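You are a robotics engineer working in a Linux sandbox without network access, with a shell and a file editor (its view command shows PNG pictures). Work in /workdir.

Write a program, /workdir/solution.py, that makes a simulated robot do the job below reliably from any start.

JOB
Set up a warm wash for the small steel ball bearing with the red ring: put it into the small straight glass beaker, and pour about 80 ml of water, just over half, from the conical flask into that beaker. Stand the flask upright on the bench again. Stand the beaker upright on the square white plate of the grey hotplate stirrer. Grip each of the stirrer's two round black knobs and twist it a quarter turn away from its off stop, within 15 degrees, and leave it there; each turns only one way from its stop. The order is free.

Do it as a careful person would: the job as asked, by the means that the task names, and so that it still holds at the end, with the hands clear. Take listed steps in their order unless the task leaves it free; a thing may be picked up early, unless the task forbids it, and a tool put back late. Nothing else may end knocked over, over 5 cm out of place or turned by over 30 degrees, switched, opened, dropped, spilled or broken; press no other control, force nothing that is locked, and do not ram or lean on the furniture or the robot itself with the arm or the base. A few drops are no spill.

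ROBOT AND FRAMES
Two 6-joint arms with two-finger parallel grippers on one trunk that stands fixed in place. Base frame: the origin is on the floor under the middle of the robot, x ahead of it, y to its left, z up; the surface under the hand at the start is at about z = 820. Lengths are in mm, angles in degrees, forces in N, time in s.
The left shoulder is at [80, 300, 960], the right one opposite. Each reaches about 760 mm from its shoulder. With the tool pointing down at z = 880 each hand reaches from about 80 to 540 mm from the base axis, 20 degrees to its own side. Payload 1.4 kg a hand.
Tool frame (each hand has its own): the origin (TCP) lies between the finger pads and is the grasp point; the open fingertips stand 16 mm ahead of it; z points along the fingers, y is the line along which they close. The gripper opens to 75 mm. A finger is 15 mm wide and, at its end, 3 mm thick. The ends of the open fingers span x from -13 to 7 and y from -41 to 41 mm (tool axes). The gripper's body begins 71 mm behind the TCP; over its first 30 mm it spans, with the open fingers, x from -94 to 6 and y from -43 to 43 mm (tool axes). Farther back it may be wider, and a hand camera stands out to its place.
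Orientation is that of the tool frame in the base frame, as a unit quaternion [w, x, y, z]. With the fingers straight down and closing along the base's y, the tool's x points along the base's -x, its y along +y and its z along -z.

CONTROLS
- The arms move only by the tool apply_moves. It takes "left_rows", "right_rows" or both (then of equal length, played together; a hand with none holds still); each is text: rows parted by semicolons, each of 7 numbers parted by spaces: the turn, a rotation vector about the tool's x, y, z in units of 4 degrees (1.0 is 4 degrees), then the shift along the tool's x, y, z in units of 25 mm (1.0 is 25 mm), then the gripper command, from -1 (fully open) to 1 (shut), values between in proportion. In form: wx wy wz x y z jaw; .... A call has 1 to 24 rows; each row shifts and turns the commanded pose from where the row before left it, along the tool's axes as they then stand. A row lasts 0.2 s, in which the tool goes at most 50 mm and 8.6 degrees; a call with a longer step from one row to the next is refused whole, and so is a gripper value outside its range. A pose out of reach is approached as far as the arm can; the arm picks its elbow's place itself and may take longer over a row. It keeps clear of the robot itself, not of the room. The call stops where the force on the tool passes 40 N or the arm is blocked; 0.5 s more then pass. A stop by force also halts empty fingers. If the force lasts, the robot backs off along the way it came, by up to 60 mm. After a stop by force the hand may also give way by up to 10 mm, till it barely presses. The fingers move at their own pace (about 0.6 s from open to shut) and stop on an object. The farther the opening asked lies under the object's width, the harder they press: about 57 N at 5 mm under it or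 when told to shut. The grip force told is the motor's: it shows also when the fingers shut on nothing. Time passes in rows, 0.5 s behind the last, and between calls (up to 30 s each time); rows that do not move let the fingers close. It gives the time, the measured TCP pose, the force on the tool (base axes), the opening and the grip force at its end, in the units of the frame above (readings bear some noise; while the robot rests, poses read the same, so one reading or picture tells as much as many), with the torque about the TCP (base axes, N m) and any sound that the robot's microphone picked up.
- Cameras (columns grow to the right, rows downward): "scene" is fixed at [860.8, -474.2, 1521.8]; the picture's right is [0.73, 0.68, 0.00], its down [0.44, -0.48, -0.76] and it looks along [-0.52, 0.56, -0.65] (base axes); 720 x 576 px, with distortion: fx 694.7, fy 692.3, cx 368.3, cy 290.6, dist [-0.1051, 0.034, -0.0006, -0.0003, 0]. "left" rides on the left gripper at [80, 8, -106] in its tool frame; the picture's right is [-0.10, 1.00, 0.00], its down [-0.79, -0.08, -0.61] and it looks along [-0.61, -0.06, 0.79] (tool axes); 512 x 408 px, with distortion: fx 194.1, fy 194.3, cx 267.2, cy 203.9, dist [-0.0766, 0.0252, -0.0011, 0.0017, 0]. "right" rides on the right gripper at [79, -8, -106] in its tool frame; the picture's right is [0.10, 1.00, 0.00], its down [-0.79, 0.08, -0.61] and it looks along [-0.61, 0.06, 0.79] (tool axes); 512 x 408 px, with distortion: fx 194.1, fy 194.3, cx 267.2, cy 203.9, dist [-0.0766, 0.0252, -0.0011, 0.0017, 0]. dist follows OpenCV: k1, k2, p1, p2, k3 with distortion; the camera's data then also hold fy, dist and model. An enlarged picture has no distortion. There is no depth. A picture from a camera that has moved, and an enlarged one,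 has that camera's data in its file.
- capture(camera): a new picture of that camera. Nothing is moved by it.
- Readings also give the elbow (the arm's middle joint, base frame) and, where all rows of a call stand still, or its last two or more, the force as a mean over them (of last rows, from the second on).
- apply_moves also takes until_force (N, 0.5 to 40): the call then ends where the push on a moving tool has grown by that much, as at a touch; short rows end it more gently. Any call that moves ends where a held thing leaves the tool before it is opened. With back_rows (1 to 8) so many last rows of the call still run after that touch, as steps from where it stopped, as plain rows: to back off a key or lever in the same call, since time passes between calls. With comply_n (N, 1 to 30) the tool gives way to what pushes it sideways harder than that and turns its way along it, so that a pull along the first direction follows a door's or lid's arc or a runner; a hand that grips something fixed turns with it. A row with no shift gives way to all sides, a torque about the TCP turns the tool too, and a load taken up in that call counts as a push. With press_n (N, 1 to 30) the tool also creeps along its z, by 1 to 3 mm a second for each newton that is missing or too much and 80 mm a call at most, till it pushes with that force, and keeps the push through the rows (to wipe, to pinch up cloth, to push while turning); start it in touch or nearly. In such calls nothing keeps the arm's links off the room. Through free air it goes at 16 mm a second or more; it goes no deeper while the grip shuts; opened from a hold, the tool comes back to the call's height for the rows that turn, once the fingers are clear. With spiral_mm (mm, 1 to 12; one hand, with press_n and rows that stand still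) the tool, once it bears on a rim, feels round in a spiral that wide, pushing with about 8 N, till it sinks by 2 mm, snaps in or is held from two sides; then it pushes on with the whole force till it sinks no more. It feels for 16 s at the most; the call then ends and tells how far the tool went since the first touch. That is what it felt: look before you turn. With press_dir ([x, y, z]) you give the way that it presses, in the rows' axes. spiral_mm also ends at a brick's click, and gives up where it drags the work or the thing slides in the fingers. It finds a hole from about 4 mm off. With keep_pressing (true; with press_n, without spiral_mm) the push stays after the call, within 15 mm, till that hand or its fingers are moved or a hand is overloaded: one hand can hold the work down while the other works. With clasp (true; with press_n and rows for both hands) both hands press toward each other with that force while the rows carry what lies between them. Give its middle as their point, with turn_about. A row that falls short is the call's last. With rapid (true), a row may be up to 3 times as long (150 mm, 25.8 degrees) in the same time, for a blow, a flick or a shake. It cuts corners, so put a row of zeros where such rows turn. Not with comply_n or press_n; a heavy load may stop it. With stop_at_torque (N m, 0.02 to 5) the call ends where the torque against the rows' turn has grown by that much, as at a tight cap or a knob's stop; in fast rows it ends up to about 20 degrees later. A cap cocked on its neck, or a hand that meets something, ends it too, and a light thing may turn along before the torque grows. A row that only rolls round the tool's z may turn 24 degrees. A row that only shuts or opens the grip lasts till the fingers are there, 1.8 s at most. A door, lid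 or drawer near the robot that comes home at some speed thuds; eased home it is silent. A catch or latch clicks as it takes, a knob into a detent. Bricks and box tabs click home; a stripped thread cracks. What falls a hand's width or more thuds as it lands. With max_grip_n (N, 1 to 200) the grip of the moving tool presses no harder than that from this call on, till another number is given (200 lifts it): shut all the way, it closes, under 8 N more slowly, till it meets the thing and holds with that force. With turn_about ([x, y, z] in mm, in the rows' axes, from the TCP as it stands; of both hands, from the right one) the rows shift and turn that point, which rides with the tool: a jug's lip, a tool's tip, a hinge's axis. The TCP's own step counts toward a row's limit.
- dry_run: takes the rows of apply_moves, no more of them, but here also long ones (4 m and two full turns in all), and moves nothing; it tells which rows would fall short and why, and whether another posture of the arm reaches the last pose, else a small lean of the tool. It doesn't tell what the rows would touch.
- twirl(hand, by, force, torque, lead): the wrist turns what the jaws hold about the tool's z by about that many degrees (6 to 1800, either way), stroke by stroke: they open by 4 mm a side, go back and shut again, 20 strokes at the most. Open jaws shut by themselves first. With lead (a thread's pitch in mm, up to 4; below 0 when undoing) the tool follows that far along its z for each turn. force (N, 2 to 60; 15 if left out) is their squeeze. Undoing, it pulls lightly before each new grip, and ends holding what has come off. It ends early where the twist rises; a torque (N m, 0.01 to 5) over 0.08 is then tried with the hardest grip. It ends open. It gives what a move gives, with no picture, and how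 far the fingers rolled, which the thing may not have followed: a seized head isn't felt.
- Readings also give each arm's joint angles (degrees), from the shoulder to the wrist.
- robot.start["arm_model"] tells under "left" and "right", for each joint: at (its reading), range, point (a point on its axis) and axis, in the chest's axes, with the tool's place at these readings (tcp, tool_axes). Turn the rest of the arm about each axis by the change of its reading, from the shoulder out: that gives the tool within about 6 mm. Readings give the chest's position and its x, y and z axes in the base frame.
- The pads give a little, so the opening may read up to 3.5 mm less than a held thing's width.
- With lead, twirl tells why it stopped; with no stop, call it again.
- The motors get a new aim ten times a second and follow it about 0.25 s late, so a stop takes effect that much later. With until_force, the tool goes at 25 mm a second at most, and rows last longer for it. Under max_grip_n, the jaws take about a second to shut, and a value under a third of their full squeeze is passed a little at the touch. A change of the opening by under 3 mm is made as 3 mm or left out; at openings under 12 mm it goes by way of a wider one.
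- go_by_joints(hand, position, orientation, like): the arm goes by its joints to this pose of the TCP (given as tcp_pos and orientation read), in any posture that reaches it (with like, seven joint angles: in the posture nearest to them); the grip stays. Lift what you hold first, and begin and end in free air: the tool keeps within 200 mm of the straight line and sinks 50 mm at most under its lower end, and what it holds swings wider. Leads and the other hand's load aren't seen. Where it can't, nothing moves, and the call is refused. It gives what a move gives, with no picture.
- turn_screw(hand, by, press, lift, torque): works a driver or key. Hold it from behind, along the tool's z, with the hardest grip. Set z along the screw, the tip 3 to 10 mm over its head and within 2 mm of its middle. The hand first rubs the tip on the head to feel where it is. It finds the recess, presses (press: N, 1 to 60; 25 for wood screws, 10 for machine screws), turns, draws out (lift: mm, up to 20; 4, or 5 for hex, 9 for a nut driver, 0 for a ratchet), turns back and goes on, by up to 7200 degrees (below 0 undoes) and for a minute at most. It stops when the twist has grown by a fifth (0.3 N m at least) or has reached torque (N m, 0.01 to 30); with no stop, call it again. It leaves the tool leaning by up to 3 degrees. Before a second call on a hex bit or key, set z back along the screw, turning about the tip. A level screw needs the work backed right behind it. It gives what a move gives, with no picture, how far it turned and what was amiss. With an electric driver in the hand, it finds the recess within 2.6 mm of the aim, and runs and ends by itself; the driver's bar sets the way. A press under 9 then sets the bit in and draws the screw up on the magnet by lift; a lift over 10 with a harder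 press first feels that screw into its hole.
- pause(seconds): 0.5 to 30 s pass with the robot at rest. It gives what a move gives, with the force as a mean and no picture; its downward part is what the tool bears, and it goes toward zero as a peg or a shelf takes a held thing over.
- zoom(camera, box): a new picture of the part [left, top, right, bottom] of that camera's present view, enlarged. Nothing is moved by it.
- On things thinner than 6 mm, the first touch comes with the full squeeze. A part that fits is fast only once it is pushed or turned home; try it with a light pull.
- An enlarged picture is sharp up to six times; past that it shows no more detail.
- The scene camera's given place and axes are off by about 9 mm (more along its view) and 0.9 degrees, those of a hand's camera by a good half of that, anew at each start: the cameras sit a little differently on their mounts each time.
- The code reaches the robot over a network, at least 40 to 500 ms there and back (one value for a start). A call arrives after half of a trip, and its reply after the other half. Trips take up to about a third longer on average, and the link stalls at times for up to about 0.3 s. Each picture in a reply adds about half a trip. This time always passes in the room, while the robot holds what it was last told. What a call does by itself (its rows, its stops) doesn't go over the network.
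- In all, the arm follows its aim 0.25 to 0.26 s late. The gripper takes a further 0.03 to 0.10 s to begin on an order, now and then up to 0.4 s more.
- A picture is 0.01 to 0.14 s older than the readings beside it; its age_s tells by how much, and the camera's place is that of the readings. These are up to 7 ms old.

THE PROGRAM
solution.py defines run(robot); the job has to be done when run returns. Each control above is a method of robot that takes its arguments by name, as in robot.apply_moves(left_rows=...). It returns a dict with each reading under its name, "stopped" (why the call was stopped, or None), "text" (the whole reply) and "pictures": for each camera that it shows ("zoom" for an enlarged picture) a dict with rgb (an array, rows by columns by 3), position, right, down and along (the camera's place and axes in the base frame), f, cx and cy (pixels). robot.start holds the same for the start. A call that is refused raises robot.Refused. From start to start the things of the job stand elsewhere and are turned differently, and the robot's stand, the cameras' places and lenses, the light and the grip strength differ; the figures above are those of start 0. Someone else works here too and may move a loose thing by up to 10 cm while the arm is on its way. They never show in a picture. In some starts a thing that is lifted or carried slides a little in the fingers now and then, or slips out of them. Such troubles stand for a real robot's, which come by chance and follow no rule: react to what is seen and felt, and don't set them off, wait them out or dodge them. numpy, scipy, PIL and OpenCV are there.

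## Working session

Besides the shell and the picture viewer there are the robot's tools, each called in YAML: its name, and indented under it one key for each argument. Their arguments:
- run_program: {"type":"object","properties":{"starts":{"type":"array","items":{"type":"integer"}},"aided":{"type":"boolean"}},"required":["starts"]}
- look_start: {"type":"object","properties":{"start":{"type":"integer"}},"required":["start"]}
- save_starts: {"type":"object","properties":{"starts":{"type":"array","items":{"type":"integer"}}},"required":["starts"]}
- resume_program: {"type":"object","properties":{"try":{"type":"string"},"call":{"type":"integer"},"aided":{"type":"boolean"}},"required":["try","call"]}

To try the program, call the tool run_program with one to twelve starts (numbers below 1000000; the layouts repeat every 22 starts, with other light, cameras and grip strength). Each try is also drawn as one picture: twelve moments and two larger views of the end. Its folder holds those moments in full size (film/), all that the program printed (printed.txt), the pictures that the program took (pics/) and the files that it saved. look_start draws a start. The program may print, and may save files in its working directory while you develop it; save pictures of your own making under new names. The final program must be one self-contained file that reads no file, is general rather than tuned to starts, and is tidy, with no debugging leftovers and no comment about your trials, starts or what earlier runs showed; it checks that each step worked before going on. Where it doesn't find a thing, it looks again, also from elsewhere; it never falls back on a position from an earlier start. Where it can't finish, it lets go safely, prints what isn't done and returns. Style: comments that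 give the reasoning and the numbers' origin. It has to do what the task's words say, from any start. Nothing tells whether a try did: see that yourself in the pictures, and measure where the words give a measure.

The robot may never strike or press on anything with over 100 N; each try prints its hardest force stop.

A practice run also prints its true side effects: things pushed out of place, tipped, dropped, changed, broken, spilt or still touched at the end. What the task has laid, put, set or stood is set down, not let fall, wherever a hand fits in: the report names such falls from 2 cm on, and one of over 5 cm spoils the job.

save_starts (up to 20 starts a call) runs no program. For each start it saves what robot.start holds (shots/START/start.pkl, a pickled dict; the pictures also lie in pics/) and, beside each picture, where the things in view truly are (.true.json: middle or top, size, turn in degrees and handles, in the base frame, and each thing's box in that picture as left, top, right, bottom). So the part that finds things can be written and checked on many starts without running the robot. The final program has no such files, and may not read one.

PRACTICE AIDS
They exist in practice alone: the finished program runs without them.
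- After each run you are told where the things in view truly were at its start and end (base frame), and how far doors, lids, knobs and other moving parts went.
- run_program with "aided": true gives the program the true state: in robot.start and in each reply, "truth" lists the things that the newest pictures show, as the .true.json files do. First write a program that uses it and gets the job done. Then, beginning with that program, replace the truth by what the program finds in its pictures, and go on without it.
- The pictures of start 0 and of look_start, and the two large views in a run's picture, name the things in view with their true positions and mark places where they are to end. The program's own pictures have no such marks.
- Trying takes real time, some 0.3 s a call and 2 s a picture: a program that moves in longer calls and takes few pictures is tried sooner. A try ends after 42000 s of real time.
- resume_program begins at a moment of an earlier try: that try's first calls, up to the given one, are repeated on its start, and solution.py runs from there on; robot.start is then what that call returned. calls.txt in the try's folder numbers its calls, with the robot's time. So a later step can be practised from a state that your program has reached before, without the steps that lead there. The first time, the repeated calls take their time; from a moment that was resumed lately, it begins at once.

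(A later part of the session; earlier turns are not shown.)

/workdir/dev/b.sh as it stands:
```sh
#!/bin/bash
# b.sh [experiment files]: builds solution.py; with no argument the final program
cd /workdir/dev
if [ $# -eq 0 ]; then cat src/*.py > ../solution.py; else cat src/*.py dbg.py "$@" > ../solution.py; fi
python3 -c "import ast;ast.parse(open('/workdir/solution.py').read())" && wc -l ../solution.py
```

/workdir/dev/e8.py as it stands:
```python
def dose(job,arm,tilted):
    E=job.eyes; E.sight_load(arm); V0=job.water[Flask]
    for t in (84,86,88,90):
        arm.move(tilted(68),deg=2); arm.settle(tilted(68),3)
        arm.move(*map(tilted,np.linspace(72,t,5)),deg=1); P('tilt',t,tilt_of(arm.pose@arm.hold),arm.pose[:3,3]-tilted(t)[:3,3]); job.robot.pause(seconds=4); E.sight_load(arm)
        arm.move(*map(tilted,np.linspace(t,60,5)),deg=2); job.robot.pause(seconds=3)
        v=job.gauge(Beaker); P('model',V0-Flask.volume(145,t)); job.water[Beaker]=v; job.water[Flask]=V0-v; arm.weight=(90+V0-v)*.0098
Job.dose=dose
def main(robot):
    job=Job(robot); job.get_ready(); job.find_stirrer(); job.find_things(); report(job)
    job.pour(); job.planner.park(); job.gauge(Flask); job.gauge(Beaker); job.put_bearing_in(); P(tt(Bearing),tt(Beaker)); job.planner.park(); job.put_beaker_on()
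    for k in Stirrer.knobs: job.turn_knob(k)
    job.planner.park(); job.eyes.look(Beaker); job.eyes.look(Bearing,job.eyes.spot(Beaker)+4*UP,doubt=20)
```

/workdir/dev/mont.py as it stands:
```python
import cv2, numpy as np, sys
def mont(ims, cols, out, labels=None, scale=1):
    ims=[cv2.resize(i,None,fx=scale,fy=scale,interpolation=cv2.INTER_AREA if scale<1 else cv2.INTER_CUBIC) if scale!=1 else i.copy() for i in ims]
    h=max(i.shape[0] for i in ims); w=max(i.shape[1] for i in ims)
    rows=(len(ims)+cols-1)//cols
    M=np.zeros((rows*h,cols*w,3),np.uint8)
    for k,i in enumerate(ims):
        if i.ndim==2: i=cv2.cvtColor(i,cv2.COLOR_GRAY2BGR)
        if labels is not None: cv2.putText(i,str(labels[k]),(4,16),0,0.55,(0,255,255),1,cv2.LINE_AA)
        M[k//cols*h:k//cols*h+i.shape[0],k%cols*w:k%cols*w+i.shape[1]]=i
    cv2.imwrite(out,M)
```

```bash
cd /workdir/dev && cat src/65_plan.py src/70_job.py; cat dbg.py ed.py
```

```text
# ---------------------------------------------------------------- keeping clear

class Planner:
    """Knows how much room an arm has, and finds it a way."""

    AMPLE = 25.0  # mm of room beyond which nothing is gained

    def __init__(self, arms, eyes):
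        self.arms, self.eyes = arms, eyes

    def room(self, arm, poses, ignore=(), width=None, load=None, hold=None):
        """For each pose, the mm between the arm with its load and everything else."""
        load, hold = (load, hold) if load else (arm.load, arm.hold)
        balls = np.array([arm.balls(T, width) for T in poses])
        # Fingers and load are meant to come near the bench.
        over_bench = (balls[..., 2] - balls[..., 3])[:, 2 * len(FINGER_BALLS):].min(1) - self.eyes.bench
        if load:
            skins = np.array([apply(T @ hold, load.skin()) for T in poses])
            balls = np.concatenate([balls, np.pad(skins, [(0, 0), (0, 0), (0, 1)])], 1)
        points = balls[..., :3].reshape(-1, 3)
        other = next(other for other in self.arms.values() if other is not arm).balls()
        gaps = [(cdist(points, other[:, :3]) - other[:, 3]).min(1)]
        gaps += [shape.distance(apply(inv(self.eyes.place(shape)), points))
                 for shape in self.eyes.keys if shape is not load and shape not in ignore]
        return np.minimum((np.min(gaps, 0).reshape(len(poses), -1) - balls[..., 3]).min(1), over_bench + 10)

    def merit(self, arm, poses, ignore=(), **held):
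        """Room and joint margin along the poses as one number; below 0 they are not to be used."""
        margin = arm.margin(*poses)
        if margin < 4:
            return -np.inf
        room = self.room(arm, poses, ignore, **held).min()
        return min(room, self.AMPLE) + min(margin, 14) / 2 if room > 3 else -np.inf

    @staticmethod
    def raised(arm, T, height):
        """The pose higher up; the wrist can't point as steeply there, so without glass it eases."""
        for ease in [0] if arm.load in (Beaker, Flask) or not height else range(0, 45, 5):
            higher = pose(rot(ease * unit(np.cross(T[:3, 2], UP))) @ T[:3, :3], T[:3, 3] + height * UP)
            if arm.margin(higher) > 6:
                break
        return higher

    def travel(self, arm, goal, ignore=()):
        """Go to the goal by the lowest way that has room, bowing towards the robot if need be."""
        start, ways = arm.pose, []
        ends, least = self.room(arm, [start, goal], ignore), min(3.5, arm.margin(start, goal)) - 0.5
        lifts = (0, 50, 100, 160)
        for rise, fall, bow in sorted(itertools.product(lifts, lifts, (0, 45, 90)), key=lambda way: way @ np.r_[1, 1, 0.5]):
            first, last = self.raised(arm, start, rise), self.raised(arm, goal, fall)
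            vias = [first] + [shift([-bow, 0, 0]) @ blend(first, last, share) for share in (0.2, 0.8)] + [last, goal]
            path = np.array(steps([start] + vias, 15, 6))
            if arm.margin(*path) < least:
                continue
            room = self.room(arm, path, ignore)
            wanted = [end + 0.2 * norm((path - T)[:, :3, 3], axis=1) - 3 for end, T in zip(ends, (start, goal))]
            if room.min() > min(5, ends.min() - 2):
                ways.append(((np.minimum(np.min(wanted, 0), self.AMPLE) - room).max(), vias))
                if ways[-1][0] <= 0:
                    break
        if not ways:
            raise Trouble(f"the {arm.side} arm finds no clear way")
        mm, deg = (16, 4) if arm.load in (Beaker, Flask) else (32, 7.5)
        arm.move(*min(ways, key=lambda way: way[0])[1], mm=mm, deg=deg)

    def home(self, arm):
        """Above the glassware at the bench's front edge, with the camera on the bench."""
        return pose(attitude(-15 * SIDES[arm.side], 45), [300, 300 * SIDES[arm.side], self.eyes.bench + 220])

    def park(self, but=None):
        for arm in self.arms.values():
            if arm is not but and norm(untwist(inv(arm.pose) @ self.home(arm))) > 20:
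                self.travel(arm, self.home(arm))

    def viewpoint(self, arm, target, turn, roll):
        """A pose above the glassware from which the hand's camera has the target in its free view."""
        bearing = azimuth(target - arm_base(arm.side))
        for distance, pitch in grid(np.arange(320, 700, 30), [50, 42, 34]):
            R = attitude(bearing + turn, pitch, roll)
            T = pose(R, target - R @ (HAND_CAMERA + distance * unit([-0.2, 0, 1])))
            balls = arm.balls(T)[:len(hand_balls(OPEN))]
            if arm.margin(T) > 6 and min(balls[:, 2] - balls[:, 3]) > self.eyes.bench + Flask.height + 35:
                return T
        return self.home(arm)


def best(options, trouble):
    """The rest of the option whose first item, its merit, is highest."""
    merit, *rest = max(options, key=lambda option: option[0], default=[-np.inf])
    if merit == -np.inf:
        raise Trouble(trouble)
    return rest


# ---------------------------------------------------------------- the job

class Job:
    WATER = 80.0  # ml, as asked
    QUARTER = 90.0

    def __init__(self, robot):
        self.robot, self.survey = robot, Survey()
        self.arms = {side: Arm(robot, side, self.survey) for side in SIDES}
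        self.eyes = Eyes(robot, self.arms, self.survey)
        self.planner = Planner(self.arms, self.eyes)
        self.grams = {Bearing: 70.0, Beaker: 90.0, Flask: 90.0}
        self.water = {Bearing: 0.0, Beaker: 0.0, Flask: 150.0}

    # ------------------------------------------------------------ getting to know the bench

    def get_ready(self):
        for arm in self.arms.values():
            seen = self.eyes.sight_fingers(arm.side)
            arm.move(pose(attitude(0, 80), arm.pose[:3, 3] + 115 * UP), self.planner.home(arm))
            if not seen:
                self.eyes.sight_fingers(arm.side)

    def find_stirrer(self):
        eyes = self.eyes
        for candidate in eyes.plate_candidates():
            matches = [eyes.sight_stirrer(side, candidate.pose, 10) for side in SIDES]
            matches = [match for match in matches if match.score > Stirrer.sure]
            if matches:
                break
        else:
            raise Trouble("the stirrer is not to be seen")
        matches.append(eyes.sight_stirrer("scene", candidate.pose, 1))
        eyes.assume(Stirrer, np.r_[candidate.pose[:2, 3], eyes.bench], rotvec(candidate.pose)[2])
        for match in matches:
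            self.survey.note(match, eyes.keys[Stirrer], 0.4, 0.005)
        self.survey.solve(4)
        for arm in self.arms.values():
            for turn, roll in ((-15, 55), (15, -55)):
                arm.move(self.planner.viewpoint(arm, apply(eyes.place(Stirrer), [-70, 0, 80]), turn, roll), mm=35, deg=7.5)
                match = eyes.sight_stirrer(arm.side, eyes.place(Stirrer), 8)
                if match.score > Stirrer.sure:
                    self.survey.note(match, eyes.keys[Stirrer], 0.4, 0.005)
                    self.survey.solve()
            arm.move(self.planner.home(arm), mm=35, deg=7.5)

    def find_things(self):
        pictures = [self.eyes.capture(camera) for camera in Eyes.CAMERAS]
        for shape in (Bearing, Flask, Beaker, Jug):
            self.eyes.sweep(shape, pictures)

    def locate(self, shape):
        """Look where the thing was, then all over the bench, then from other places."""
        if shape in self.eyes.keys and self.eyes.look(shape) or self.eyes.sweep(shape):
            return
        for arm, y in itertools.product(self.arms.values(), (0, 350)):
            if not arm.load:
                target = np.array([480, y * SIDES[arm.side], self.eyes.bench])
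                self.planner.travel(arm, self.planner.viewpoint(arm, target, 0, 0))
                found = self.eyes.sweep(shape)
                self.planner.travel(arm, self.planner.home(arm))
                if found:
                    return
        raise Trouble(f"the {shape.name} is not to be seen")

    # ------------------------------------------------------------ taking and setting down

    @staticmethod
    def grasp(shape, yaw, pitch):
        """The tool's pose on a thing that stands at the origin, and the way back from it."""
        R = attitude(yaw, pitch)
        if shape is Bearing:  # the last 10 mm of the pads hold it, their corner 2 mm off the bench
            return pose(R, np.r_[-10 * R[:2, 2], 2 - R[2] @ [7, 0, 16]]), 30 * UP
        if shape is Flask:  # by the neck, under the flare of the lip
            return pose(R, 116 * UP - 2 * heading(yaw)), -50 * heading(yaw)
        # As low as leaves the camera, which hangs under the hand, 10 mm over the bench.
        return pose(R, max(62, 10 - R[2] @ [100, 0, -100]) * UP - 3 * heading(yaw)), -62 * heading(yaw)

    def grasps(self, shape, arm, pitch):
        """Options (merit, arm, yaw, pitch) to take the thing where it stands."""
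        spot = self.eyes.spot(shape)
        for turn in span(60, 12):
            yaw = azimuth(spot - arm_base(arm.side)) + turn
            grasp, back = self.grasp(shape, yaw, pitch)
            poses = [shift(spot + way) @ grasp for way in (0 * UP, back / 2, back, 30 * UP)]
            yield self.planner.merit(arm, poses, [shape], width=OPEN) - abs(turn) / 10, arm, yaw, pitch

    def take(self, shape, options):
        """Grip and lift a thing. It is looked at again on the way, as it may have been moved."""
        eyes, planner = self.eyes, self.planner
        arm, yaw, pitch = best(options, f"no hand gets at the {shape.name}")
        grasp, back = self.grasp(shape, yaw, pitch)
        planner.park(but=arm)
        arm.opening = OPEN
        for way, cameras in ((back + 70 * UP, Eyes.CAMERAS), (back, [arm.side])):
            planner.travel(arm, planner.raised(arm, shift(eyes.spot(shape) + back) @ grasp, (way - back)[2]))
            if not eyes.look(shape, cameras=cameras):
                raise Trouble(f"the {shape.name} has been moved")
        if shape is Beaker:  # 2.5 mm to spare on each side: line up just before the pads pass it
            near = shift(eyes.spot(shape) + 0.55 * back) @ grasp
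            arm.move(near, mm=12)
            eyes.look(shape, cameras=[arm.side], doubt=5)
            arm.settle(shift(eyes.spot(shape) + 0.55 * back) @ grasp, 1.0)
        goal = shift(eyes.spot(shape)) @ grasp
        arm.move(goal, mm=10)
        arm.settle(goal, 2.0, 2)
        arm.jaws(0)
        arm.load, arm.hold, arm.back = shape, inv(arm.pose) @ shift(eyes.spot(shape)), back @ grasp[:3, :3]
        arm.hold[1, 3] = inv(grasp)[1, 3]  # the pads have centred it
        arm.check_grip()
        arm.weight = (self.grams[shape] + self.water[shape]) * 0.0098
        arm.move(shift(25 * UP) @ goal, mm=8)
        arm.check_grip()
        return arm

    @staticmethod
    def upright(hold, spot, yaw):
        """The tool's pose that stands its load on the spot, with the fingers heading towards yaw."""
        tool = inv(hold)
        return pose(rot([0, 0, yaw + 90 - azimuth(tool[:3, 1])]), spot) @ tool

    def set_down(self, arm, spot):
        shape, planner = arm.load, self.planner
        options = []
        for turn in span(60, 12):
            yaw = azimuth(spot - arm_base(arm.side)) + turn
            T = self.upright(arm.hold, spot + 15 * UP, yaw)
            options.append((planner.merit(arm, [T, T @ shift(arm.back)], width=OPEN) - abs(turn) / 10, yaw))
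        yaw, = best(options, f"there is no room to set the {shape.name} down")
        planner.travel(arm, self.upright(arm.hold, spot + 20 * UP, yaw))
        arm.check_grip()
        if shape is not Bearing:
            self.eyes.sight_load(arm)
        goal = self.upright(arm.hold, spot, yaw)
        arm.move(shift(8 * UP) @ goal, mm=6, deg=2)
        arm.settle(shift(8 * UP) @ goal, 3.0, 2)
        arm.move(goal, mm=4)
        arm.weight = 0.0  # the soft arm now sinks until the surface bears the load
        arm.move(shift(-2 * UP) @ goal, mm=4)
        self.eyes.assume(shape, np.r_[(arm.pose @ arm.hold)[:2, 3], spot[2]])
        self.let_go(arm)

    @staticmethod
    def let_go(arm):
        arm.load, arm.weight = None, 0.0
        arm.jaws(OPEN)
        arm.move(arm.pose @ shift(arm.back), mm=10)

    # ------------------------------------------------------------ the water

    def pouring(self, hold, beaker, yaw, aside, height, tilt):
        """The tool's pose with the flask tilted; the lip comes over the beaker before water runs."""
        towards = heading(yaw + aside)
        lip = (beaker + np.interp(tilt, [0, 60], [Flask.height + 30, Beaker.height + height]) * UP
               - np.interp(tilt, [0, 60], [85, 10]) * towards)
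        standing = self.upright(hold, -Flask.height * UP - Flask.neck * towards, yaw)
        return pose(rot(tilt * np.cross(UP, towards)), lip) @ standing

    def pours(self, arm, hold, beaker):
        """Options (merit, yaw, aside, height) to pour; the lower the lip, the less it splashes."""
        held = dict(width=Flask.grip, load=Flask, hold=hold)
        for turn, aside in grid(span(45, 15), [-90, -70, -50, 50, 70, 90]):
            yaw = azimuth(beaker - arm_base(arm.side)) + turn
            for height in range(20, 75, 5):
                poses = [self.pouring(hold, beaker, yaw, aside, height, tilt) for tilt in (0, 20, 40, 60, 76, 92)]
                balls = np.vstack([arm.balls(T, Flask.grip) for T in poses])
                if min(Beaker.distance(balls[:, :3] - beaker) - balls[:, 3]) > 10:
                    yield self.planner.merit(arm, poses, [Beaker], **held) - abs(turn) / 10, yaw, aside, height
                    break

    def gauge(self, vessel):
        matches = self.eyes.look(vessel)
        level, clear = self.eyes.level(vessel, matches, 8, 60)
        return vessel.volume(level)

    def pour(self):
        eyes = self.eyes
        self.water[Flask] = self.gauge(Flask)
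        options = []
        for arm, pitch in itertools.product(self.arms.values(), (8, 16, 25, 35)):
            merit, *grasp = max(self.grasps(Flask, arm, pitch), key=lambda option: option[0])
            if merit > -np.inf:
                pours = self.pours(arm, inv(self.grasp(Flask, 0, pitch)[0]), eyes.spot(Beaker))
                options.append((merit + max(pours)[0] - pitch / 3, *grasp))
        arm = self.take(Flask, options)
        eyes.sight_load(arm)
        plan = best(self.pours(arm, arm.hold, eyes.spot(Beaker)), "the flask can't be brought over the beaker")

        def tilted(tilt):
            return self.pouring(arm.hold, eyes.spot(Beaker), *plan, tilt)
        self.planner.travel(arm, tilted(0))
        arm.move(*map(tilted, range(10, 61, 10)), mm=12, deg=3.4)
        self.dose(arm, tilted)
        arm.move(*map(tilted, range(60, -1, -10)), mm=12, deg=3.4)
        self.set_down(arm, self.flask_spot())

    def flask_spot(self):
        """Where the flask stood, or so far aside that a hand has room to swing round the knobs."""
        stirrer = self.eyes.place(Stirrer)
        x, y, _ = apply(inv(stirrer), self.eyes.spot(Flask))
        return apply(stirrer, [x, np.copysign(max(abs(y), 280), y), 0])

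    # ------------------------------------------------------------ the bearing

    def releases(self, arm, hold):
        """Options (merit, pose) to hold the bearing flat, just inside the beaker's mouth."""
        spot = self.eyes.spot(Beaker)
        for turn in span(60, 15):
            T = self.upright(hold, (Beaker.height - 14) * UP, azimuth(spot - arm_base(arm.side)) + turn)
            poses = [shift(spot + height * UP) @ T for height in (0, 35)]
            yield self.planner.merit(arm, poses, [Beaker], width=Bearing.grip) - abs(turn) / 10, T

    def put_bearing_in(self):
        eyes, options = self.eyes, []
        self.locate(Bearing)
        for arm, pitch in itertools.product(self.arms.values(), (72, 62, 52, 42)):
            release = max(merit for merit, _ in self.releases(arm, inv(self.grasp(Bearing, 0, pitch)[0])))
            options += [(merit + release + pitch / 5, *grasp) for merit, *grasp in self.grasps(Bearing, arm, pitch)]
        arm = self.take(Bearing, options)
        release, = best(self.releases(arm, arm.hold), "the bearing can't be brought over the beaker")
        self.planner.travel(arm, shift(eyes.spot(Beaker) + 35 * UP) @ release)
        if not eyes.look(Beaker, cameras=[arm.side]):
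            raise Trouble("the beaker has been moved")
        goal = shift(eyes.spot(Beaker)) @ release
        arm.move(shift(18 * UP) @ goal, mm=8)
        arm.settle(shift(18 * UP) @ goal)
        arm.check_grip()
        arm.move(goal, mm=6)
        arm.jaws(Bearing.grip + 4)
        arm.load, arm.weight = None, 0.0
        del eyes.keys[Bearing]
        self.grams[Beaker] += self.grams[Bearing]
        arm.move(shift(35 * UP) @ goal, mm=10)

    # ------------------------------------------------------------ the beaker

    def plate_spot(self, arm, hold):
        """The spot nearest to the plate's middle that the arm reaches, and how far off it is."""
        middle = self.eyes.spot(Stirrer) + Stirrer.height * UP
        yaw = azimuth(middle - arm_base(arm.side))
        for short in range(0, 52, 2):
            spot = middle - short * heading(yaw)
            if arm.margin(self.upright(hold, spot + 22 * UP, yaw)) > 8:
                return spot, short
        return middle, np.inf

    def put_beaker_on(self):
        eyes, options = self.eyes, []
        self.locate(Beaker)
        for arm, pitch in itertools.product(self.arms.values(), (13, 17, 21, 25, 35)):
            _, short = self.plate_spot(arm, inv(self.grasp(Beaker, 0, pitch)[0]))
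            options += [(merit - short ** 2 / 60 - abs(pitch - 25) ** 2 / 15, *grasp)
                        for merit, *grasp in self.grasps(Beaker, arm, pitch)]
        arm = self.take(Beaker, options)
        self.set_down(arm, self.plate_spot(arm, arm.hold)[0])

    # ------------------------------------------------------------ the knobs

    def turn_knob(self, knob):
        eyes, planner = self.eyes, self.planner
        place = eyes.place(Stirrer) @ knob

        def gripping(lean, angle, off=0):
            R = rot([0, 180 + lean, 0])
            return place @ twist([0, 0, -angle, 0, 0, off]) @ pose(R, (Knob.skirt + 2.5) * UP - R @ [-6, 0, 16])
        options = []
        for arm, lean in itertools.product(self.arms.values(), (20, 25, 30, 35)):
            poses = [gripping(lean, angle, off) for angle, off in ((0, 45), (0, 0), (30, 0), (60, 0), (95, 0), (95, 45))]
            options.append((planner.merit(arm, poses, [Stirrer], width=50) - lean / 5, arm, lean))
        arm, lean = best(options, "no hand gets at the knob")
        planner.park(but=arm)
        arm.opening = 50
        planner.travel(arm, gripping(lean, 0, 45))
        angle = eyes.pointer(knob, [arm.side, *Eyes.CAMERAS])
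        arm.move(gripping(lean, 0), mm=10)
        arm.settle(gripping(lean, 0), 2.0, 2)
        arm.jaws(0)
        arm.move(*[gripping(lean, angle) for angle in np.linspace(0, self.QUARTER, 16)[1:]], mm=20, deg=6.1)
        arm.jaws(50)
        arm.move(gripping(lean, self.QUARTER, 45), mm=10)
        angle = eyes.pointer(knob, [arm.side, *Eyes.CAMERAS])


# ======================================================== development layer
import pickle, time, os, traceback
np.set_printoptions(precision=1, suppress=True, linewidth=200)
NM={Bearing:'bearing',Beaker:'water beaker',Flask:'conical flask',Jug:'measuring jug',Stirrer:'plate'}
TRUTH={}
class Rec:
    def __init__(s,robot,replay=None):
        s.r=robot; s.Refused=getattr(robot,'Refused',ValueError); s.log=[]; s.replay=replay or []; s.t=0
        s.start=s.replay[0][2] if s.replay else robot.start
        s.log.append(('start',{},s.pack(s.start))); s.start=s.unpack(s.start); s.see(s.start)
    def pack(s,r):
        r=dict(r); r['pictures']={k:dict(p,rgb=cv2.imencode('.png',p['rgb'])[1] if p['rgb'].ndim==3 else p['rgb']) for k,p in r.get('pictures',{}).items()}; return r
    def unpack(s,r):
        r=dict(r); r['pictures']={k:dict(p,rgb=cv2.imdecode(p['rgb'],1) if p['rgb'].ndim<3 else p['rgb']) for k,p in r.get('pictures',{}).items()}; return r
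    def see(s,r):
        s.t=r.get('t',s.t)
        for t in r.get('truth') or []: TRUTH[t['name']]=t
    def __getattr__(s,name):
        def call(**kw):
            n=len(s.log)
            if n<len(s.replay):
                assert s.replay[n][0]==name,(n,name,s.replay[n][0]); r=s.unpack(s.replay[n][2])
            else: r=getattr(s.r,name)(**kw)
            s.log.append((name,kw,s.pack(r))); s.see(r)
            if r.get('stopped'): P('STOPPED',r['stopped'])
            if 'sound' in r: P('SOUND',r['sound'])
            return r
        return call
REC=None; MOVES=[]; EXTRA=[]
DBG=open('dbg.txt','w')
def P(*a): print(f'[{len(REC.log)-1} {REC.t:.0f}s]',*a,flush=True,file=DBG)
def tspot(shape):
    t=TRUTH.get(NM[shape])
    if not t: return np.full(3,np.nan)
    return np.r_[t['top'][:2],820] if shape is Stirrer else np.r_[t['centre'][:2],t['foot_top_z'][0]]
def after(cls,name):
    def deco(f):
        old=getattr(cls,name)
        def new(s,*a,**k):
            r=old(s,*a,**k); f(s,r,*a,**k); return r
        setattr(cls,name,new)
    return deco
@after(Eyes,'sight')
def _(s,r,shape,near,*a,**k): P(' sight',shape.name,near,[(m.picture.camera[0],round(float(m.score),2),round(float(m.seen),2),(m.pose[:3,3]-near).round(1).tolist()) for m in r])
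@after(Eyes,'look')
def _(s,r,shape,*a,**k):
    if r: P(' look',shape.name,s.spot(shape),'err',s.spot(shape)-tspot(shape))
@after(Eyes,'sight_stirrer')
def _(s,r,camera,place,doubt): P(' stirrer',camera,round(r.score,2),round(r.seen,2),untwist(inv(place)@r.pose))
@after(Eyes,'sight_fingers')
def _(s,r,side): P(' fingers',side,r,s.survey.values[side+' camera'])
_play=Arm.play
def play(s,aims,**k):
    a0=s.aim; r=_play(s,aims,**k)
    MOVES.append((s.side,[joints(s.side,T) for T in [a0,*aims]],joints(s.side,s.read_pose),r,s.load and s.load.name,s.force)); return r
Arm.play=play
MISS=[]; _level=Eyes.level
@after(Arm,'move')
def _(s,r,*poses,**k): MISS.append(round(float(norm(s.pose[:3,3]-poses[-1][:3,3])),1))
def tt(shape):
    t=TRUTH.get(NM[shape],{}); return {k:v for k,v in t.items() if k not in ('name','size','box','yaw','foot_top_z')}
@after(Eyes,'level')
def _(s,r,v,ms,lo,hi): P(' level',v.name,np.round(r,2).tolist(),'ml',round(v.volume(r[0]),1),[(m.picture.camera[0],*np.round(_level(s,v,[m],lo,hi),2).tolist()) for m in ms])
@after(Eyes,'pointer')
def _(s,r,*a): P(' pointer',r,[TRUTH.get(f'stirrer plate {n} dial',{}).get('now') for n in ('heat','stir')])
def tilt_of(T): return round(float(np.degrees(np.arccos(T[2,2]))),1)
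_sl=Eyes.sight_load
def sl(s,arm):
    h=arm.hold; SC.clear(); r=_sl(s,arm); T=arm.pose@arm.hold
    P(' load',arm.load.name,r,SC,untwist(arm.hold@inv(h)),'mid',apply(T,[0,0,arm.load.height/2]),tilt_of(T),'(was',tilt_of(arm.pose@h),')',tt(arm.load)); return r
Eyes.sight_load=sl
SC=[]; _search=search
def search(*a,**k):
    m=_search(*a,**k); SC.append((m.picture.camera[0],round(float(m.score),2))); return m
@after(Arm,'jaws')
def _(s,r,w,**k): P(' jaws',s.side,w,'->',s.width,'tcp',s.pose[:3,3],'yaw/pitch',round(azimuth(s.pose[:3,2])),round(-np.degrees(np.arcsin(s.pose[2,2]))),'F',s.force)
@after(Job,'take')
def _(s,arm,shape,*a): P('took',shape.name,arm.width,apply(arm.pose@arm.hold,[0,0,shape.height/2]),tt(shape),'lag',Arm.MOTORS@(joints(arm.side,arm.aim)-joints(arm.side,arm.read_pose)),'sag',arm.last_sag)
@after(Job,'set_down')
def _(s,r,arm,spot): P('set down',spot,tt(Flask),tt(Beaker))
def report(job):
    S=job.survey
    P('survey st err',job.eyes.spot(Stirrer)-tspot(Stirrer),job.eyes.spot(Stirrer),'yaw',S.values[job.eyes.keys[Stirrer]][3].round(1),'L',S.values['left'],'R',S.values['right'],'misfit',np.array([norm(S.misfit(x)) for x in S.sightings]))
RESUME=None
def run(robot):
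    global REC
    REC=Rec(robot,pickle.load(open(RESUME[0],'rb'))[0][:RESUME[1]+1] if RESUME else None); t=time.process_time()
    try: main(REC)
    except Exception: print(traceback.format_exc())
    P('cpu',round(time.process_time()-t),'miss',np.percentile(MISS,[50,90,100]))
    if robot is not None: pickle.dump((REC.log,MOVES,EXTRA),open('log.pkl','wb'))
def sub(f,a,b,n=1):
    p='/workdir/dev/'+f if '/' in f or f[0].isalpha() else __import__('glob').glob(f'/workdir/dev/src/{f}*')[0]
    s=open(p).read(); assert s.count(a)>=1,(f,a[:60]); assert n==0 or s.count(a)==n,(f,a[:60],s.count(a)); open(p,'w').write(s.replace(a,b))
def between(f,a,b,new):
    p='/workdir/dev/'+f if '/' in f or f[0].isalpha() else __import__('glob').glob(f'/workdir/dev/src/{f}*')[0]
    s=open(p).read(); i=s.index(a); j=s.index(b,i+1) if b else len(s); open(p,'w').write(s[:i]+new+s[j:])
```

```bash
cd /workdir/dev && cat lib.py show.py sim.py; ./b.sh e8.py
```

```text
import glob,pickle,json,sys,os
for _f in sorted(glob.glob('/workdir/dev/src/*.py')): exec(compile(open(_f).read(),_f,'exec'))
from mont import mont
import tr
np.set_printoptions(precision=2,suppress=True,linewidth=170)
def draw(p,shape,T,im=None,col=(0,0,255),k=1):
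    if im is None: im=cv2.resize(p.rgb[...,::-1],None,fx=k,fy=k,interpolation=cv2.INTER_CUBIC)
    uv=trace(p,shape.outline(inv(T)[:3,3]),T)[0]
    for u in uv: cv2.circle(im,tuple((((u+.5)*k-.5)*16).astype(int).tolist()),12,col,-1,cv2.LINE_AA,4)
    return im
def tune(shape,names,items,freedom,its=6,step=0.3):
    """items: list of [picture,T]; joint fit of shape params by marginalising poses"""
    R=Match.REACH; nud=np.array([twist(0.01*e) for e in np.eye(6)])
    def get(n): return getattr(shape,n)
    for it in range(its):
        H=np.eye(len(names))*1e-2; g=np.zeros(len(names)); sc=[];rms=[]
        for item in items:
            p,T=item; m=Match(p,shape,T,freedom); sc.append(m.score); T=m.T; eye=inv(T)[:3,3]
            o=shape.outline(eye); uv,n,w=trace(p,o,T)
            f=np.maximum(np.einsum('nkc,nc->nk',sample(p.edges(shape.red),uv[:,None]+R[:,None]*n[:,None]),w),0)
            pull=f**2*np.exp(-.5*(R/(3 if it<2 else 1.5))**2); miss=pull@R/(pull.sum(1)+1e-6); tw=np.minimum(pull.max(1),.5)
            J=np.einsum('jnc,nc->nj',trace(p,o,T@nud)[0]-uv,n)/.01; K=[]
            for nm in names:
                v=get(nm); setattr(shape,nm,v+1e-3); getattr(shape,'update',lambda:0)(); o2=shape.outline(eye); setattr(shape,nm,v); getattr(shape,'update',lambda:0)()
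                K.append(((trace(p,o2,T)[0]-uv)*n).sum(1)/1e-3 if len(o2)==len(o) else np.zeros(len(o)))
            K=np.array(K).T; A=np.linalg.inv(J.T@(J*tw[:,None])+np.diag(1/np.square(freedom)))
            W=np.diag(tw)-(J*tw[:,None])@A@(J*tw[:,None]).T; H+=K.T@W@K; g+=K.T@W@miss; rms.append(np.sqrt((tw*miss**2).sum()/tw.sum()))
        d=1.4*np.linalg.solve(H,g)
        for nm,x in zip(names,d): setattr(shape,nm,get(nm)+x)
        getattr(shape,'update',lambda:0)()
        if it in (0,its-2,its-1): print(round(np.mean(sc),3),round(np.mean(rms),3),{n:round(float(get(n)),2) for n in names})
def fk(am,q):
    T=np.eye(4)
    for j in (0,1,3,4,5,6):
        T=T@turn_about(np.array(am['point'][j]),unit(am['axis'][j])*(q[j]-am['at'][j]))
    return shift([0,0,960])@T@pose(np.array(am['tool_axes']).T,am['tcp'])
NM={Bearing:'bearing',Beaker:'water beaker',Flask:'conical flask',Jug:'measuring jug'}
def tpose(T,sh):
    if sh is Stirrer: return shift(np.array(T['plate']['top'])-[0,0,100])
    c=T[NM[sh]]['centre']; return shift([c[0],c[1],820])
def misses(p,shape,T,wd):
    R=Match.REACH; o=shape.outline(inv(T)[:3,3]); uv,n,w=trace(p,o,T)
    f=np.maximum(np.einsum('nkc,nc->nk',sample(p.edges(shape.red),uv[:,None]+R[:,None]*n[:,None]),w),0)
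    pull=f**3*np.exp(-.5*(R/wd)**2); return o,uv,n,pull@R/(pull.sum(1)+1e-6),np.minimum(pull.max(1),.5)
def tune2(params,groups,widths):
    """groups: [W (world in camera), [(picture,shape,pose in world)]]"""
    nud=np.array([twist(0.01*e) for e in np.eye(6)])
    for wd in widths:
        H=np.eye(len(params))*1; g=np.zeros(len(params)); st={}; back=[]
        for G in groups:
            Js=[];Ks=[];ms=[];ts=[]
            for p,sh,P in G[1]:
                T=G[0]@P; o,uv,n,miss,tw=misses(p,sh,T,wd); K=np.zeros((len(o),len(params)))
                for k,(c,nm) in enumerate(params):
                    v=getattr(c,nm); setattr(c,nm,v+1e-3); o2=sh.outline(inv(T)[:3,3]); setattr(c,nm,v)
                    K[:,k]=((trace(p,o2,T)[0]-uv)*n).sum(1)/1e-3
                Js.append(np.einsum('jnc,nc->nj',trace(p,o,nud@T)[0]-uv,n)/.01); Ks.append(K); ms.append(miss); ts.append(tw); st.setdefault(sh.name,[]).append([tw.mean()*2,np.sqrt((tw*miss**2).sum()/(tw.sum()+1e-9))])
            J,K,miss,tw=map(np.concatenate,(Js,Ks,ms,ts)); Jw=J*tw[:,None]; A=np.linalg.inv(J.T@Jw+1e-3*np.eye(6)); B=Jw.T@K
            H+=K.T@(K*tw[:,None])-B.T@A@B; g+=K.T@(tw*miss)-B.T@A@(Jw.T@miss); back.append((A@Jw.T@miss,A@B))
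        d=np.linalg.solve(H,g)
        for G,(a,b) in zip(groups,back): G[0]=twist(1.3*(a-b@d))@G[0]
        for (c,nm),x in zip(params,d): setattr(c,nm,getattr(c,nm)+1.3*x)
    print({k:np.mean(v,0).round(2).tolist() for k,v in st.items()}); print(' '.join(f'{c.__name__[:2]}.{nm}={getattr(c,nm):.2f}' for c,nm in params))
def rays(p,uv):
    K=np.array([[p.f[0],0,p.centre[0]],[0,p.f[1],p.centre[1]],[0,0,1]])
    n=cv2.undistortPointsIter(np.asarray(uv,float).reshape(-1,1,2),K,p.dist,None,None,(3,30,1e-6)).reshape(-1,2)
    return unit(np.c_[n,np.ones(len(n))])
def manhattan(pics,R):
    N=[];L=[]
    for p in pics:
        s=cv2.createLineSegmentDetector().detect(p.grey.astype(np.uint8))[0].reshape(-1,4); l=norm(s[:,:2]-s[:,2:],axis=1); s=s[l>18]; l=l[l>18]
        a,b=rays(p,s[:,:2]),rays(p,s[:,2:]); m=(a+b); m=m[:,:2]/m[:,2:]
        k=~((m[:,1]>-0.2)&(abs(m[:,0])<0.36+np.minimum(0.45,(m[:,1]+0.2))))
        N.append(unit(np.cross(a,b))[k]); L.append(l[k])
    N=np.vstack(N);L=np.concatenate(L)
    for w in (3,2,1.5,1,.7,.5,.4,.4,.4):
        n=N@R.T; ax=abs(n).argmin(1); e=np.degrees(n[np.arange(len(n)),ax]); J=np.cross(n,np.eye(3)[ax]); wt=np.minimum(L,120)**2*np.exp(-.5*(e/w)**2)*(np.sort(abs(n),1)[:,1]>0.05)/50**2/.3**2
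        H=J.T@(J*wt[:,None])+np.eye(3)*.1; R=rot(-np.linalg.solve(H,J.T@(wt*e)))@R
    return R,H
def load(run):
    f=sorted(glob.glob(f'/workdir/runs/{run}/log.pkl'))[-1]; return pickle.load(open(f,'rb'))
def data(log,n):
    p=list(log[n][2]['pictures'].values())[0]; return dict(p,rgb=cv2.imdecode(p['rgb'],1))
def img(log,n,w=None):
    im=data(log,n)['rgb'][...,::-1]
    if log[n][1]['camera']!='scene': im=im[::-1,::-1]
    im=np.ascontiguousarray(im)
    return cv2.resize(im,(w,int(w*im.shape[0]/im.shape[1])),interpolation=cv2.INTER_AREA) if w else im
def plot(xs,ys,w=420,h=200,lo=-.2,hi=1):
    im=np.full((h,w,3),40,np.uint8); X=lambda x:(np.asarray(x)-xs[0])/(xs[-1]-xs[0])*(w-1)
    for x in range(0,int(xs[-1])+1,10 if xs[-1]<100 else 45): cv2.line(im,(int(X(x)),0),(int(X(x)),h),(90,90,90)); cv2.putText(im,str(x),(int(X(x)),h-3),0,.35,(200,200,200))
    for y,c in zip(ys,[(80,80,255),(80,255,80),(255,160,80),(255,255,255)]):
        cv2.polylines(im,[np.c_[X(xs),(hi-np.asarray(y))/(hi-lo)*h].astype(np.int32)],False,c,1,cv2.LINE_AA)
    return im
def logpic(log,n,shape,spot,doubt=50,scale=None):
    d=data(log,n); p=Picture(d); depth=apply(inv(p.pose),spot+[0,0,shape.height/2])[2]; p=Picture(d,shrink=shape.scale*depth/d['f'])
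    m=search(p,shape,shifts(grid(span(doubt,1.5),span(doubt,1.5),[0]))@inv(p.pose)@shift(spot),[5,5,.1,20,20,20],1.5,6)
    return m,Picture(d,shrink=(scale or shape.scale)*depth/d['f'])
from lib import *
log=load(sys.argv[1])[0]; w=int(sys.argv[2]); ns=[int(x) for x in sys.argv[3:]]
ns=[max(k for k in range(n+1) if log[k][2]['pictures']) for n in ns]
mont([img(log,n,w) for n in ns],1280//w,'out/a.png',ns)
from lib import *
class Fake:
    Refused=ValueError
    def __init__(s):
        s.start=tr.start(0); s.T={}; s.w={k:75. for k in SIDES}; s.t=0; s.hook=None
        for k in SIDES:
            w,x,y,z=s.start[k+'_orientation']; s.T[k]=pose(Rotation.from_quat([x,y,z,w]).as_matrix(),s.start[k+'_tcp_pos'])
    def reply(s):
        r=dict(stopped=None,text='',t=s.t)
        for k in SIDES:
            q=Rotation.from_matrix(s.T[k][:3,:3]).as_quat(); r[k+'_orientation']=q[[3,0,1,2]]; r[k+'_tcp_pos']=s.T[k][:3,3]; r[k+'_width']=s.w[k]; r[k+'_wrist_force']=[0,0,0]
        return r
    def pause(s,seconds): s.t+=seconds; return s.reply()
    def apply_moves(s,**kw):
        for k in SIDES:
            for row in kw.get(k+'_rows','').split(';'):
                if row:
                    v=np.array(row.split(),float); s.T[k]=s.T[k]@twist(v[:6]*[4,4,4,25,25,25]); s.w[k]=(1-v[6])*37.5; s.t+=.2
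                    if s.hook: s.hook(k)
        s.t+=.7; return s.reply()
def layout(n):
    T=tr.truth(n); W={sh:tpose(T,sh) for sh in (Stirrer,Bearing,Beaker,Flask,Jug)}; W[Jug][0,3]+=14; return W
def mkjob(W):
    Arm.FRICTION=Arm.FRICTION*0; Arm.STIFFNESS=np.full(6,1e9)
    r=Fake(); job=Job(r)
    for a in job.arms.values(): a.move(pose(attitude(0,80),a.pose[:3,3]+115*UP),job.planner.home(a))
    for sh,T in W.items(): job.eyes.assume(sh,T[:3,3])
    return job
1390 ../solution.py
```

run_program:
  starts: [9]
  aided: true

```text
start 9: the program ran to its end; ended at 328 s after 177 calls; force stops 0; side effects: none; picture: runs/011_start9/film.png
truly, at the start (base frame, mm): bearing middle [442.0, 85.0, 826.0], turned -41.0 degrees; water beaker middle [482.0, 172.0, 867.0], turned 75.0 degrees; conical flask middle [477.0, -216.0, 892.0], turned -98.0 degrees; plate top [711.0, -15.0, 920.0], turned -90.0 degrees; stirrer plate heat dial middle [554.0, 30.0, 870.0], turned to 270.0 degrees (shut 270.0, open 0.0); stirrer plate stir dial middle [554.0, -60.0, 870.0], turned to 0.0 degrees (shut 0.0, open 180.0); measuring jug middle [535.0, 430.0, 892.0], turned 180.0 degrees; sponge middle [445.0, -650.0, 836.0]; stirring rod middle [415.0, 680.0, 823.0], turned -90.0 degrees; stirrer plate middle [695.0, -15.0, 870.0], turned -90.0 degrees; blue wipe middle [548.0, 698.0, 821.0], its own corners [[646.0, 823.0, 821.0], [430.0, 798.0, 821.0], [454.0, 579.0, 821.0], [670.0, 605.0, 821.0]], 100% lying open; ultrasonic bath middle [827.0, 350.0, 910.0], turned -90.0 degrees; bath lid middle [827.0, 350.0, 1016.0], turned -90.0 degrees
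truly, at the end (base frame, mm): bearing middle [702.0, -19.0, 930.0], turned -59.0 degrees; water beaker middle [703.0, -20.0, 967.0], turned 53.0 degrees; conical flask middle [482.0, -296.0, 892.0], turned -100.0 degrees; wet bench top top [625.0, -100.0, 820.0], turned -90.0 degrees; plate top [711.0, -15.0, 920.0], turned -90.0 degrees; stirrer plate heat dial middle [554.0, 30.0, 870.0], turned to 179.4 degrees (shut 270.0, open 0.0); stirrer plate stir dial middle [554.0, -60.0, 870.0], turned to 90.6 degrees (shut 0.0, open 180.0); measuring jug middle [535.0, 430.0, 892.0], turned 180.0 degrees; sponge middle [445.0, -650.0, 836.0]; stirring rod middle [415.0, 680.0, 823.0], turned -90.0 degrees
truly, parts that move: stirrer plate heat dial turns from 270 (shut) to 0 (open) degrees: 270 at the start, 179.3 to 270 on the way, 179.4 at the end; stirrer plate stir dial turns from 0 (shut) to 180 (open) degrees: 0 at the start, 0 to 90.9 on the way, 90.6 at the end; ultrasonic bath power button slides from 0 (shut) to 2 (open) mm: -0 at the start, -0 to -0 on the way, -0 at the end; ultrasonic bath timer knob turns from 0 (shut) to 270 (open) degrees: 0 at the start, 0 to 0 on the way, 0 at the end
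```

```bash
cd /workdir && tail -n +19 runs/011_start9/dbg.txt | cut -c1-260; cat runs/011_start9/printed.txt
```

```text
[36 36s]  sight flask [ 479.6 -215.5  819.8] [('s', 0.79, 1.0, [0.8, 1.7, 2.0]), ('l', 0.73, 1.0, [-3.6, 5.5, -0.0]), ('r', 0.76, 1.0, [-0.4, -0.7, 1.0])]
[36 36s]  look flask [ 479.3 -215.5  819.8] err [ 2.3  0.5 -0.2]
[36 36s]  level flask [38.5, 0.55] ml 149.9 [('s', 37.75, 0.58), ('l', 38.5, 0.56), ('r', 38.75, 0.64)]
[39 56s]  sight flask [ 479.3 -215.5  819.8] [('s', 0.79, 1.0, [0.9, 1.5, 2.0]), ('r', 0.76, 1.0, [-0.5, -0.5, 0.7])]
[39 56s]  look flask [ 479.4 -215.6  819.8] err [ 2.4  0.4 -0.2]
[41 59s]  sight flask [ 479.4 -215.6  819.8] [('l', 0.59, 0.93, [3.0, -3.1, 2.1])]
[41 59s]  look flask [ 483.6 -220.2  820. ] err [ 6.6 -4.2 -0. ]
[43 63s]  jaws left 0 -> 34.8 tcp [ 481.3 -219.3  936.3] yaw/pitch -51 8 F [-3.   4.3  0.9]
[44 65s] took flask 34.8 [ 483.1 -218.5  909.7] {'centre': [473.0, -217.0, 907.0], 'tilt': 2} lag [-0.2  2.5  1.4  2.9 -0.1 -0. ] sag [ 0.   1.3  0.8  3.2 -0.  -0.1]
[46 65s]  load flask True [('s', 0.7), ('r', 0.72)] [-0.2  0.5  1.8  3.9 -8.8 -4.9] mid [ 473.7 -218.6  906.6] 2.2 (was 1.1 ) {'centre': [473.0, -217.0, 907.0], 'tilt': 2}
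[51 85s]  load flask True [('s', 0.83), ('r', 0.68)] [ 0.3 -3.5 -1.8 -7.5  6.3 -0.8] mid [454.4 245.  924.9] 56.2 (was 59.8 ) {'centre': [457.0, 247.0, 924.0], 'tilt': 56}
[53 94s] tilt 84 83.8 [-0.4 -0.7 -2.9]
[55 98s]  load flask True [('s', 0.72)] [ 0.2 -0.6 -1.1  2.5  0.5  2.7] mid [448.4 253.5 949.1] 82.6 (was 83.8 ) {'centre': [451.0, 253.0, 951.0], 'tilt': 83}
[60 108s]  sight beaker [481.4 174.  820. ] [('s', 0.5, 0.91, [0.9, -0.5, 0.6]), ('l', 0.66, 0.81, [1.4, 1.7, 3.0]), ('r', 0.6, 1.0, [-1.0, 1.4, -0.7])]
[60 108s]  look beaker [483.3 174.9 820.1] err [1.3 2.9 0.1]
[60 108s]  level beaker [8.0, 0.31] ml 14.0 [('s', 8.0, 0.22), ('l', 8.0, 0.36), ('r', 8.0, 0.36)]
[60 108s] model 39.980004250687685
[63 117s] tilt 86 85.5 [-0.5 -0.4 -3.1]
[65 122s]  load flask True [('s', 0.7)] [-0.1  0.3  0.7 -0.4 -1.5  1.9] mid [450.5 251.3 951.7] 86.3 (was 85.5 ) {'centre': [453.0, 250.0, 956.0], 'tilt': 86}
[70 131s]  sight beaker [483.3 174.9 820.1] [('s', 0.51, 0.91, [-5.5, -3.7, -2.4]), ('l', 0.58, 0.85, [-1.1, 1.2, 2.2]), ('r', 0.61, 1.0, [-3.0, -2.0, 0.2])]
[70 131s]  look beaker [482.6 174.8 820.2] err [0.6 2.8 0.2]
[70 131s]  level beaker [16.0, 0.36] ml 42.1 [('s', 8.0, 0.27), ('l', 15.0, 0.54), ('r', 16.0, 0.42)]
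[70 131s] model 59.738411871121826
[73 141s] tilt 88 87.9 [-0.1 -0.1 -2.3]
[75 145s]  load flask True [('s', 0.67)] [-0.2 -2.1  1.1 -0.5 -1.   0.9] mid [451.6 251.3 955.5] 87.4 (was 87.9 ) {'centre': [455.0, 250.0, 961.0], 'tilt': 86}
[80 155s]  sight beaker [482.6 174.8 820.2] [('s', 0.41, 0.94, [1.4, 0.8, 0.3]), ('l', 0.56, 0.84, [-0.8, 1.0, 2.0]), ('r', 0.55, 1.0, [-2.0, -4.3, 0.9])]
[80 155s]  look beaker [483.  174.7 820.2] err [1.  2.7 0.2]
[80 155s]  level beaker [17.75, 0.49] ml 48.2 [('l', 17.25, 0.54), ('r', 17.75, 0.46)]
[80 155s] model 78.64826072662068
[83 165s] tilt 90 89.5 [-0.8  0.4 -2.5]
[86 169s]  load flask True [('s', 0.66), ('r', 0.4)] [ 0.1 -0.3 -0.6  0.1  1.6  0.3] mid [450.6 251.4 959.9] 88.8 (was 89.5 ) {'centre': [453.0, 250.0, 965.0], 'tilt': 88}
[91 179s]  sight beaker [483.  174.7 820.2] [('s', 0.39, 0.93, [0.7, 1.2, 0.3]), ('l', 0.52, 0.84, [-1.2, 1.2, 1.8]), ('r', 0.57, 1.0, [-2.4, -3.5, 0.9])]
[91 179s]  look beaker [482.9 175.  820.2] err [0.9 3.  0.2]
[91 179s]  level beaker [22.5, 0.47] ml 64.8 [('l', 22.5, 0.5), ('r', 22.5, 0.43)]
[91 179s] model 96.37026788474384
[97 198s]  load flask True [('s', 0.64), ('r', 0.74)] [-0.3  1.4  1.3  1.4 -7.5 -3.4] mid [ 472.9 -293.6  912.1] 2.0 (was 0.3 ) {'centre': [471.0, -293.0, 911.0], 'tilt': 1}
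[101 206s]  jaws left 75.0 -> 74.5 tcp [ 491.6 -290.1  934.9] yaw/pitch -55 12 F [ 0.3 -1.   1.4]
[102 208s] set down [ 482.8 -295.   820.1] {'centre': [482.0, -296.0, 892.0], 'tilt': 0} {'centre': [482.0, 172.0, 867.0], 'tilt': 0}
[106 213s]  sight flask [ 483.7 -295.4  820.1] [('s', 0.67, 1.0, [2.0, 1.8, 1.5]), ('l', 0.73, 1.0, [-2.6, 6.7, 0.7]), ('r', 0.72, 1.0, [-2.3, -1.2, 1.8])]
[106 213s]  look flask [ 483.7 -295.9  820.1] err [1.7 0.1 0.1]
[106 213s]  level flask [18.25, 0.44] ml 73.3 [('s', 18.0, 0.6), ('l', 18.25, 0.57), ('r', 20.25, 0.51)]
[109 213s]  sight beaker [482.8 174.9 820.2] [('s', 0.44, 1.0, [0.7, 0.7, -0.0]), ('l', 0.57, 1.0, [-1.3, -2.1, 1.6]), ('r', 0.56, 1.0, [-1.7, -3.6, 0.7])]
[109 213s]  look beaker [482.4 173.  820.2] err [0.4 1.  0.2]
[109 213s]  level beaker [22.5, 0.47] ml 64.8 [('s', 21.5, 0.38), ('l', 22.5, 0.6), ('r', 22.75, 0.45)]
[112 213s]  sight bearing [442.2  84.5 820.2] [('s', 0.98, 1.0, [1.4, 0.9, -0.2]), ('l', 0.93, 1.0, [0.9, -1.6, -1.3]), ('r', 0.88, 1.0, [1.2, 2.1, -1.8])]
[112 213s]  look bearing [442.2  84.4 820.1] err [ 0.2 -0.6  0.1]
[116 221s]  sight bearing [442.2  84.4 820.1] [('s', 0.98, 1.0, [1.5, 1.1, 0.3]), ('l', 0.93, 1.0, [1.0, -1.4, -1.3]), ('r', 0.95, 1.0, [1.1, 5.6, 3.3])]
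[116 221s]  look bearing [442.9  88.  820.5] err [0.9 3.  0.5]
[118 224s]  sight bearing [442.9  88.  820.5] [('r', 0.9, 1.0, [-0.9, -0.5, 1.8])]
[118 224s]  look bearing [443.1  88.9 820.6] err [1.1 3.9 0.6]
[120 228s]  jaws right 0 -> 40.9 tcp [437.5  83.1 838.5] yaw/pitch 45 42 F [1.5 0.7 2.3]
[121 230s] took bearing 40.9 [441.5  87.  846.7] {'centre': [439.0, 84.0, 845.0], 'tilt': 1} lag [0.1 1.2 0.8 0.6 0.1 0.1] sag [ 0.   0.3  0.2  0.6 -0.   0. ]
[123 234s]  sight beaker [482.9 174.1 820.6] [('r', 0.51, 1.0, [4.4, 3.4, 2.3])]
[123 234s]  look beaker [488.5 178.9 820.7] err [6.5 6.9 0.7]
[127 240s]  jaws right 46.0 -> 45.8 tcp [484.1 172.2 917.4] yaw/pitch 48 42 F [-0.8 -1.  -1.7]
[128 242s] {'centre': [480.0, 174.0, 830.0], 'tilt': 0} {'centre': [481.0, 173.0, 867.0], 'tilt': 0}
[132 247s]  sight beaker [488.5 178.9 820.7] [('s', 0.43, 1.0, [-5.0, -2.7, -0.8]), ('l', 0.6, 1.0, [-1.0, -7.6, -0.4]), ('r', 0.56, 1.0, [-9.2, -7.9, 1.4])]
[132 247s]  look beaker [483.3 174.  820.7] err [2.3 1.  0.7]
[136 253s]  sight beaker [483.3 174.  820.7] [('s', 0.41, 1.0, [-0.1, 1.8, -0.3]), ('l', 0.6, 1.0, [3.7, -2.4, -0.4]), ('r', 0.49, 1.0, [-2.1, 1.8, 4.0])]
[136 253s]  look beaker [483.6 175.7 820.9] err [2.6 2.7 0.9]
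[138 256s]  sight beaker [483.6 175.7 820.9] [('r', 0.46, 1.0, [-4.0, -1.3, 2.3])]
[138 256s]  look beaker [481.  176.2 821.1] err [-0.   3.2  1.1]
[140 258s]  sight beaker [481.  176.2 821.1] [('r', 0.5, 1.0, [-0.1, -1.1, 2.6])]
[140 258s]  look beaker [482.4 177.1 821.3] err [1.4 4.1 1.3]
[143 263s]  jaws right 0 -> 69.9 tcp [480.3 174.3 883.8] yaw/pitch 48 25 F [-2.  -1.5  0.5]
[144 265s] took beaker 69.9 [481.5 175.5 888.4] {'centre': [478.0, 175.0, 885.0], 'tilt': 1} lag [ 0.   2.1  1.4  2.6  0.  -0.1] sag [ 0.   1.2  0.7  2.6 -0.   0. ]
[147 273s]  load beaker True [('s', 0.7)] [-0.6 -0.8  1.4 -5.   5.2 -1.3] mid [702.2 -11.9 992.9] 1.5 (was 0.2 ) {'centre': [698.0, -14.0, 989.0], 'tilt': 0}
[153 284s]  jaws right 75.0 -> 75.1 tcp [703.7 -22.3 980.7] yaw/pitch 23 25 F [-0.2 -0.4  0.1]
[154 286s] set down [705.  -16.9 920.6] {'centre': [482.0, -296.0, 892.0], 'tilt': 0} {'centre': [703.0, -20.0, 967.0], 'tilt': 0}
[157 295s]  pointer 0.060917524834059676 [270.0, 0.0]
[159 298s]  jaws left 0 -> 8.7 tcp [531.9  32.9 873.1] yaw/pitch 1 28 F [-6.5  3.   0.6]
[161 304s]  jaws left 50 -> 50.2 tcp [530.8  30.9 871.8] yaw/pitch 21 8 F [0.  0.5 2.4]
[163 306s]  pointer 88.48450557795995 [179.3, 0.0]
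[165 310s]  pointer -0.19888035107511448 [179.3, 0.0]
[167 314s]  jaws left 0 -> 8.7 tcp [533.2 -57.1 873.2] yaw/pitch 1 28 F [-3.7  3.6  1.5]
[169 320s]  jaws left 50 -> 49.6 tcp [531.9 -59.6 872.4] yaw/pitch 21 8 F [-1.2  2.1  1.7]
[171 322s]  pointer 88.3310335937396 [179.4, 90.6]
[174 327s]  sight beaker [706.6 -15.8 920.6] [('s', 0.75, 1.0, [1.3, 2.5, 7.1]), ('l', 0.51, 0.59, [23.3, -20.8, -2.5])]
[174 327s]  look beaker [707.9 -19.7 920.6] err [4.9 0.3 0.6]
[177 327s]  sight bearing [707.9 -19.7 924.6] [('s', 0.51, 1.0, [-3.0, 1.7, 4.0]), ('l', 0.04, 1.0, [-16.3, 13.5, 0.1]), ('r', 0.03, 0.68, [-12.1, -3.5, 0.0])]
[177 327s]  look bearing [704.3 -19.7 924.6] err [ 2.3 -0.7  0.6]
[177 327s] cpu 44 miss [2.6 4.9 7.5]
```

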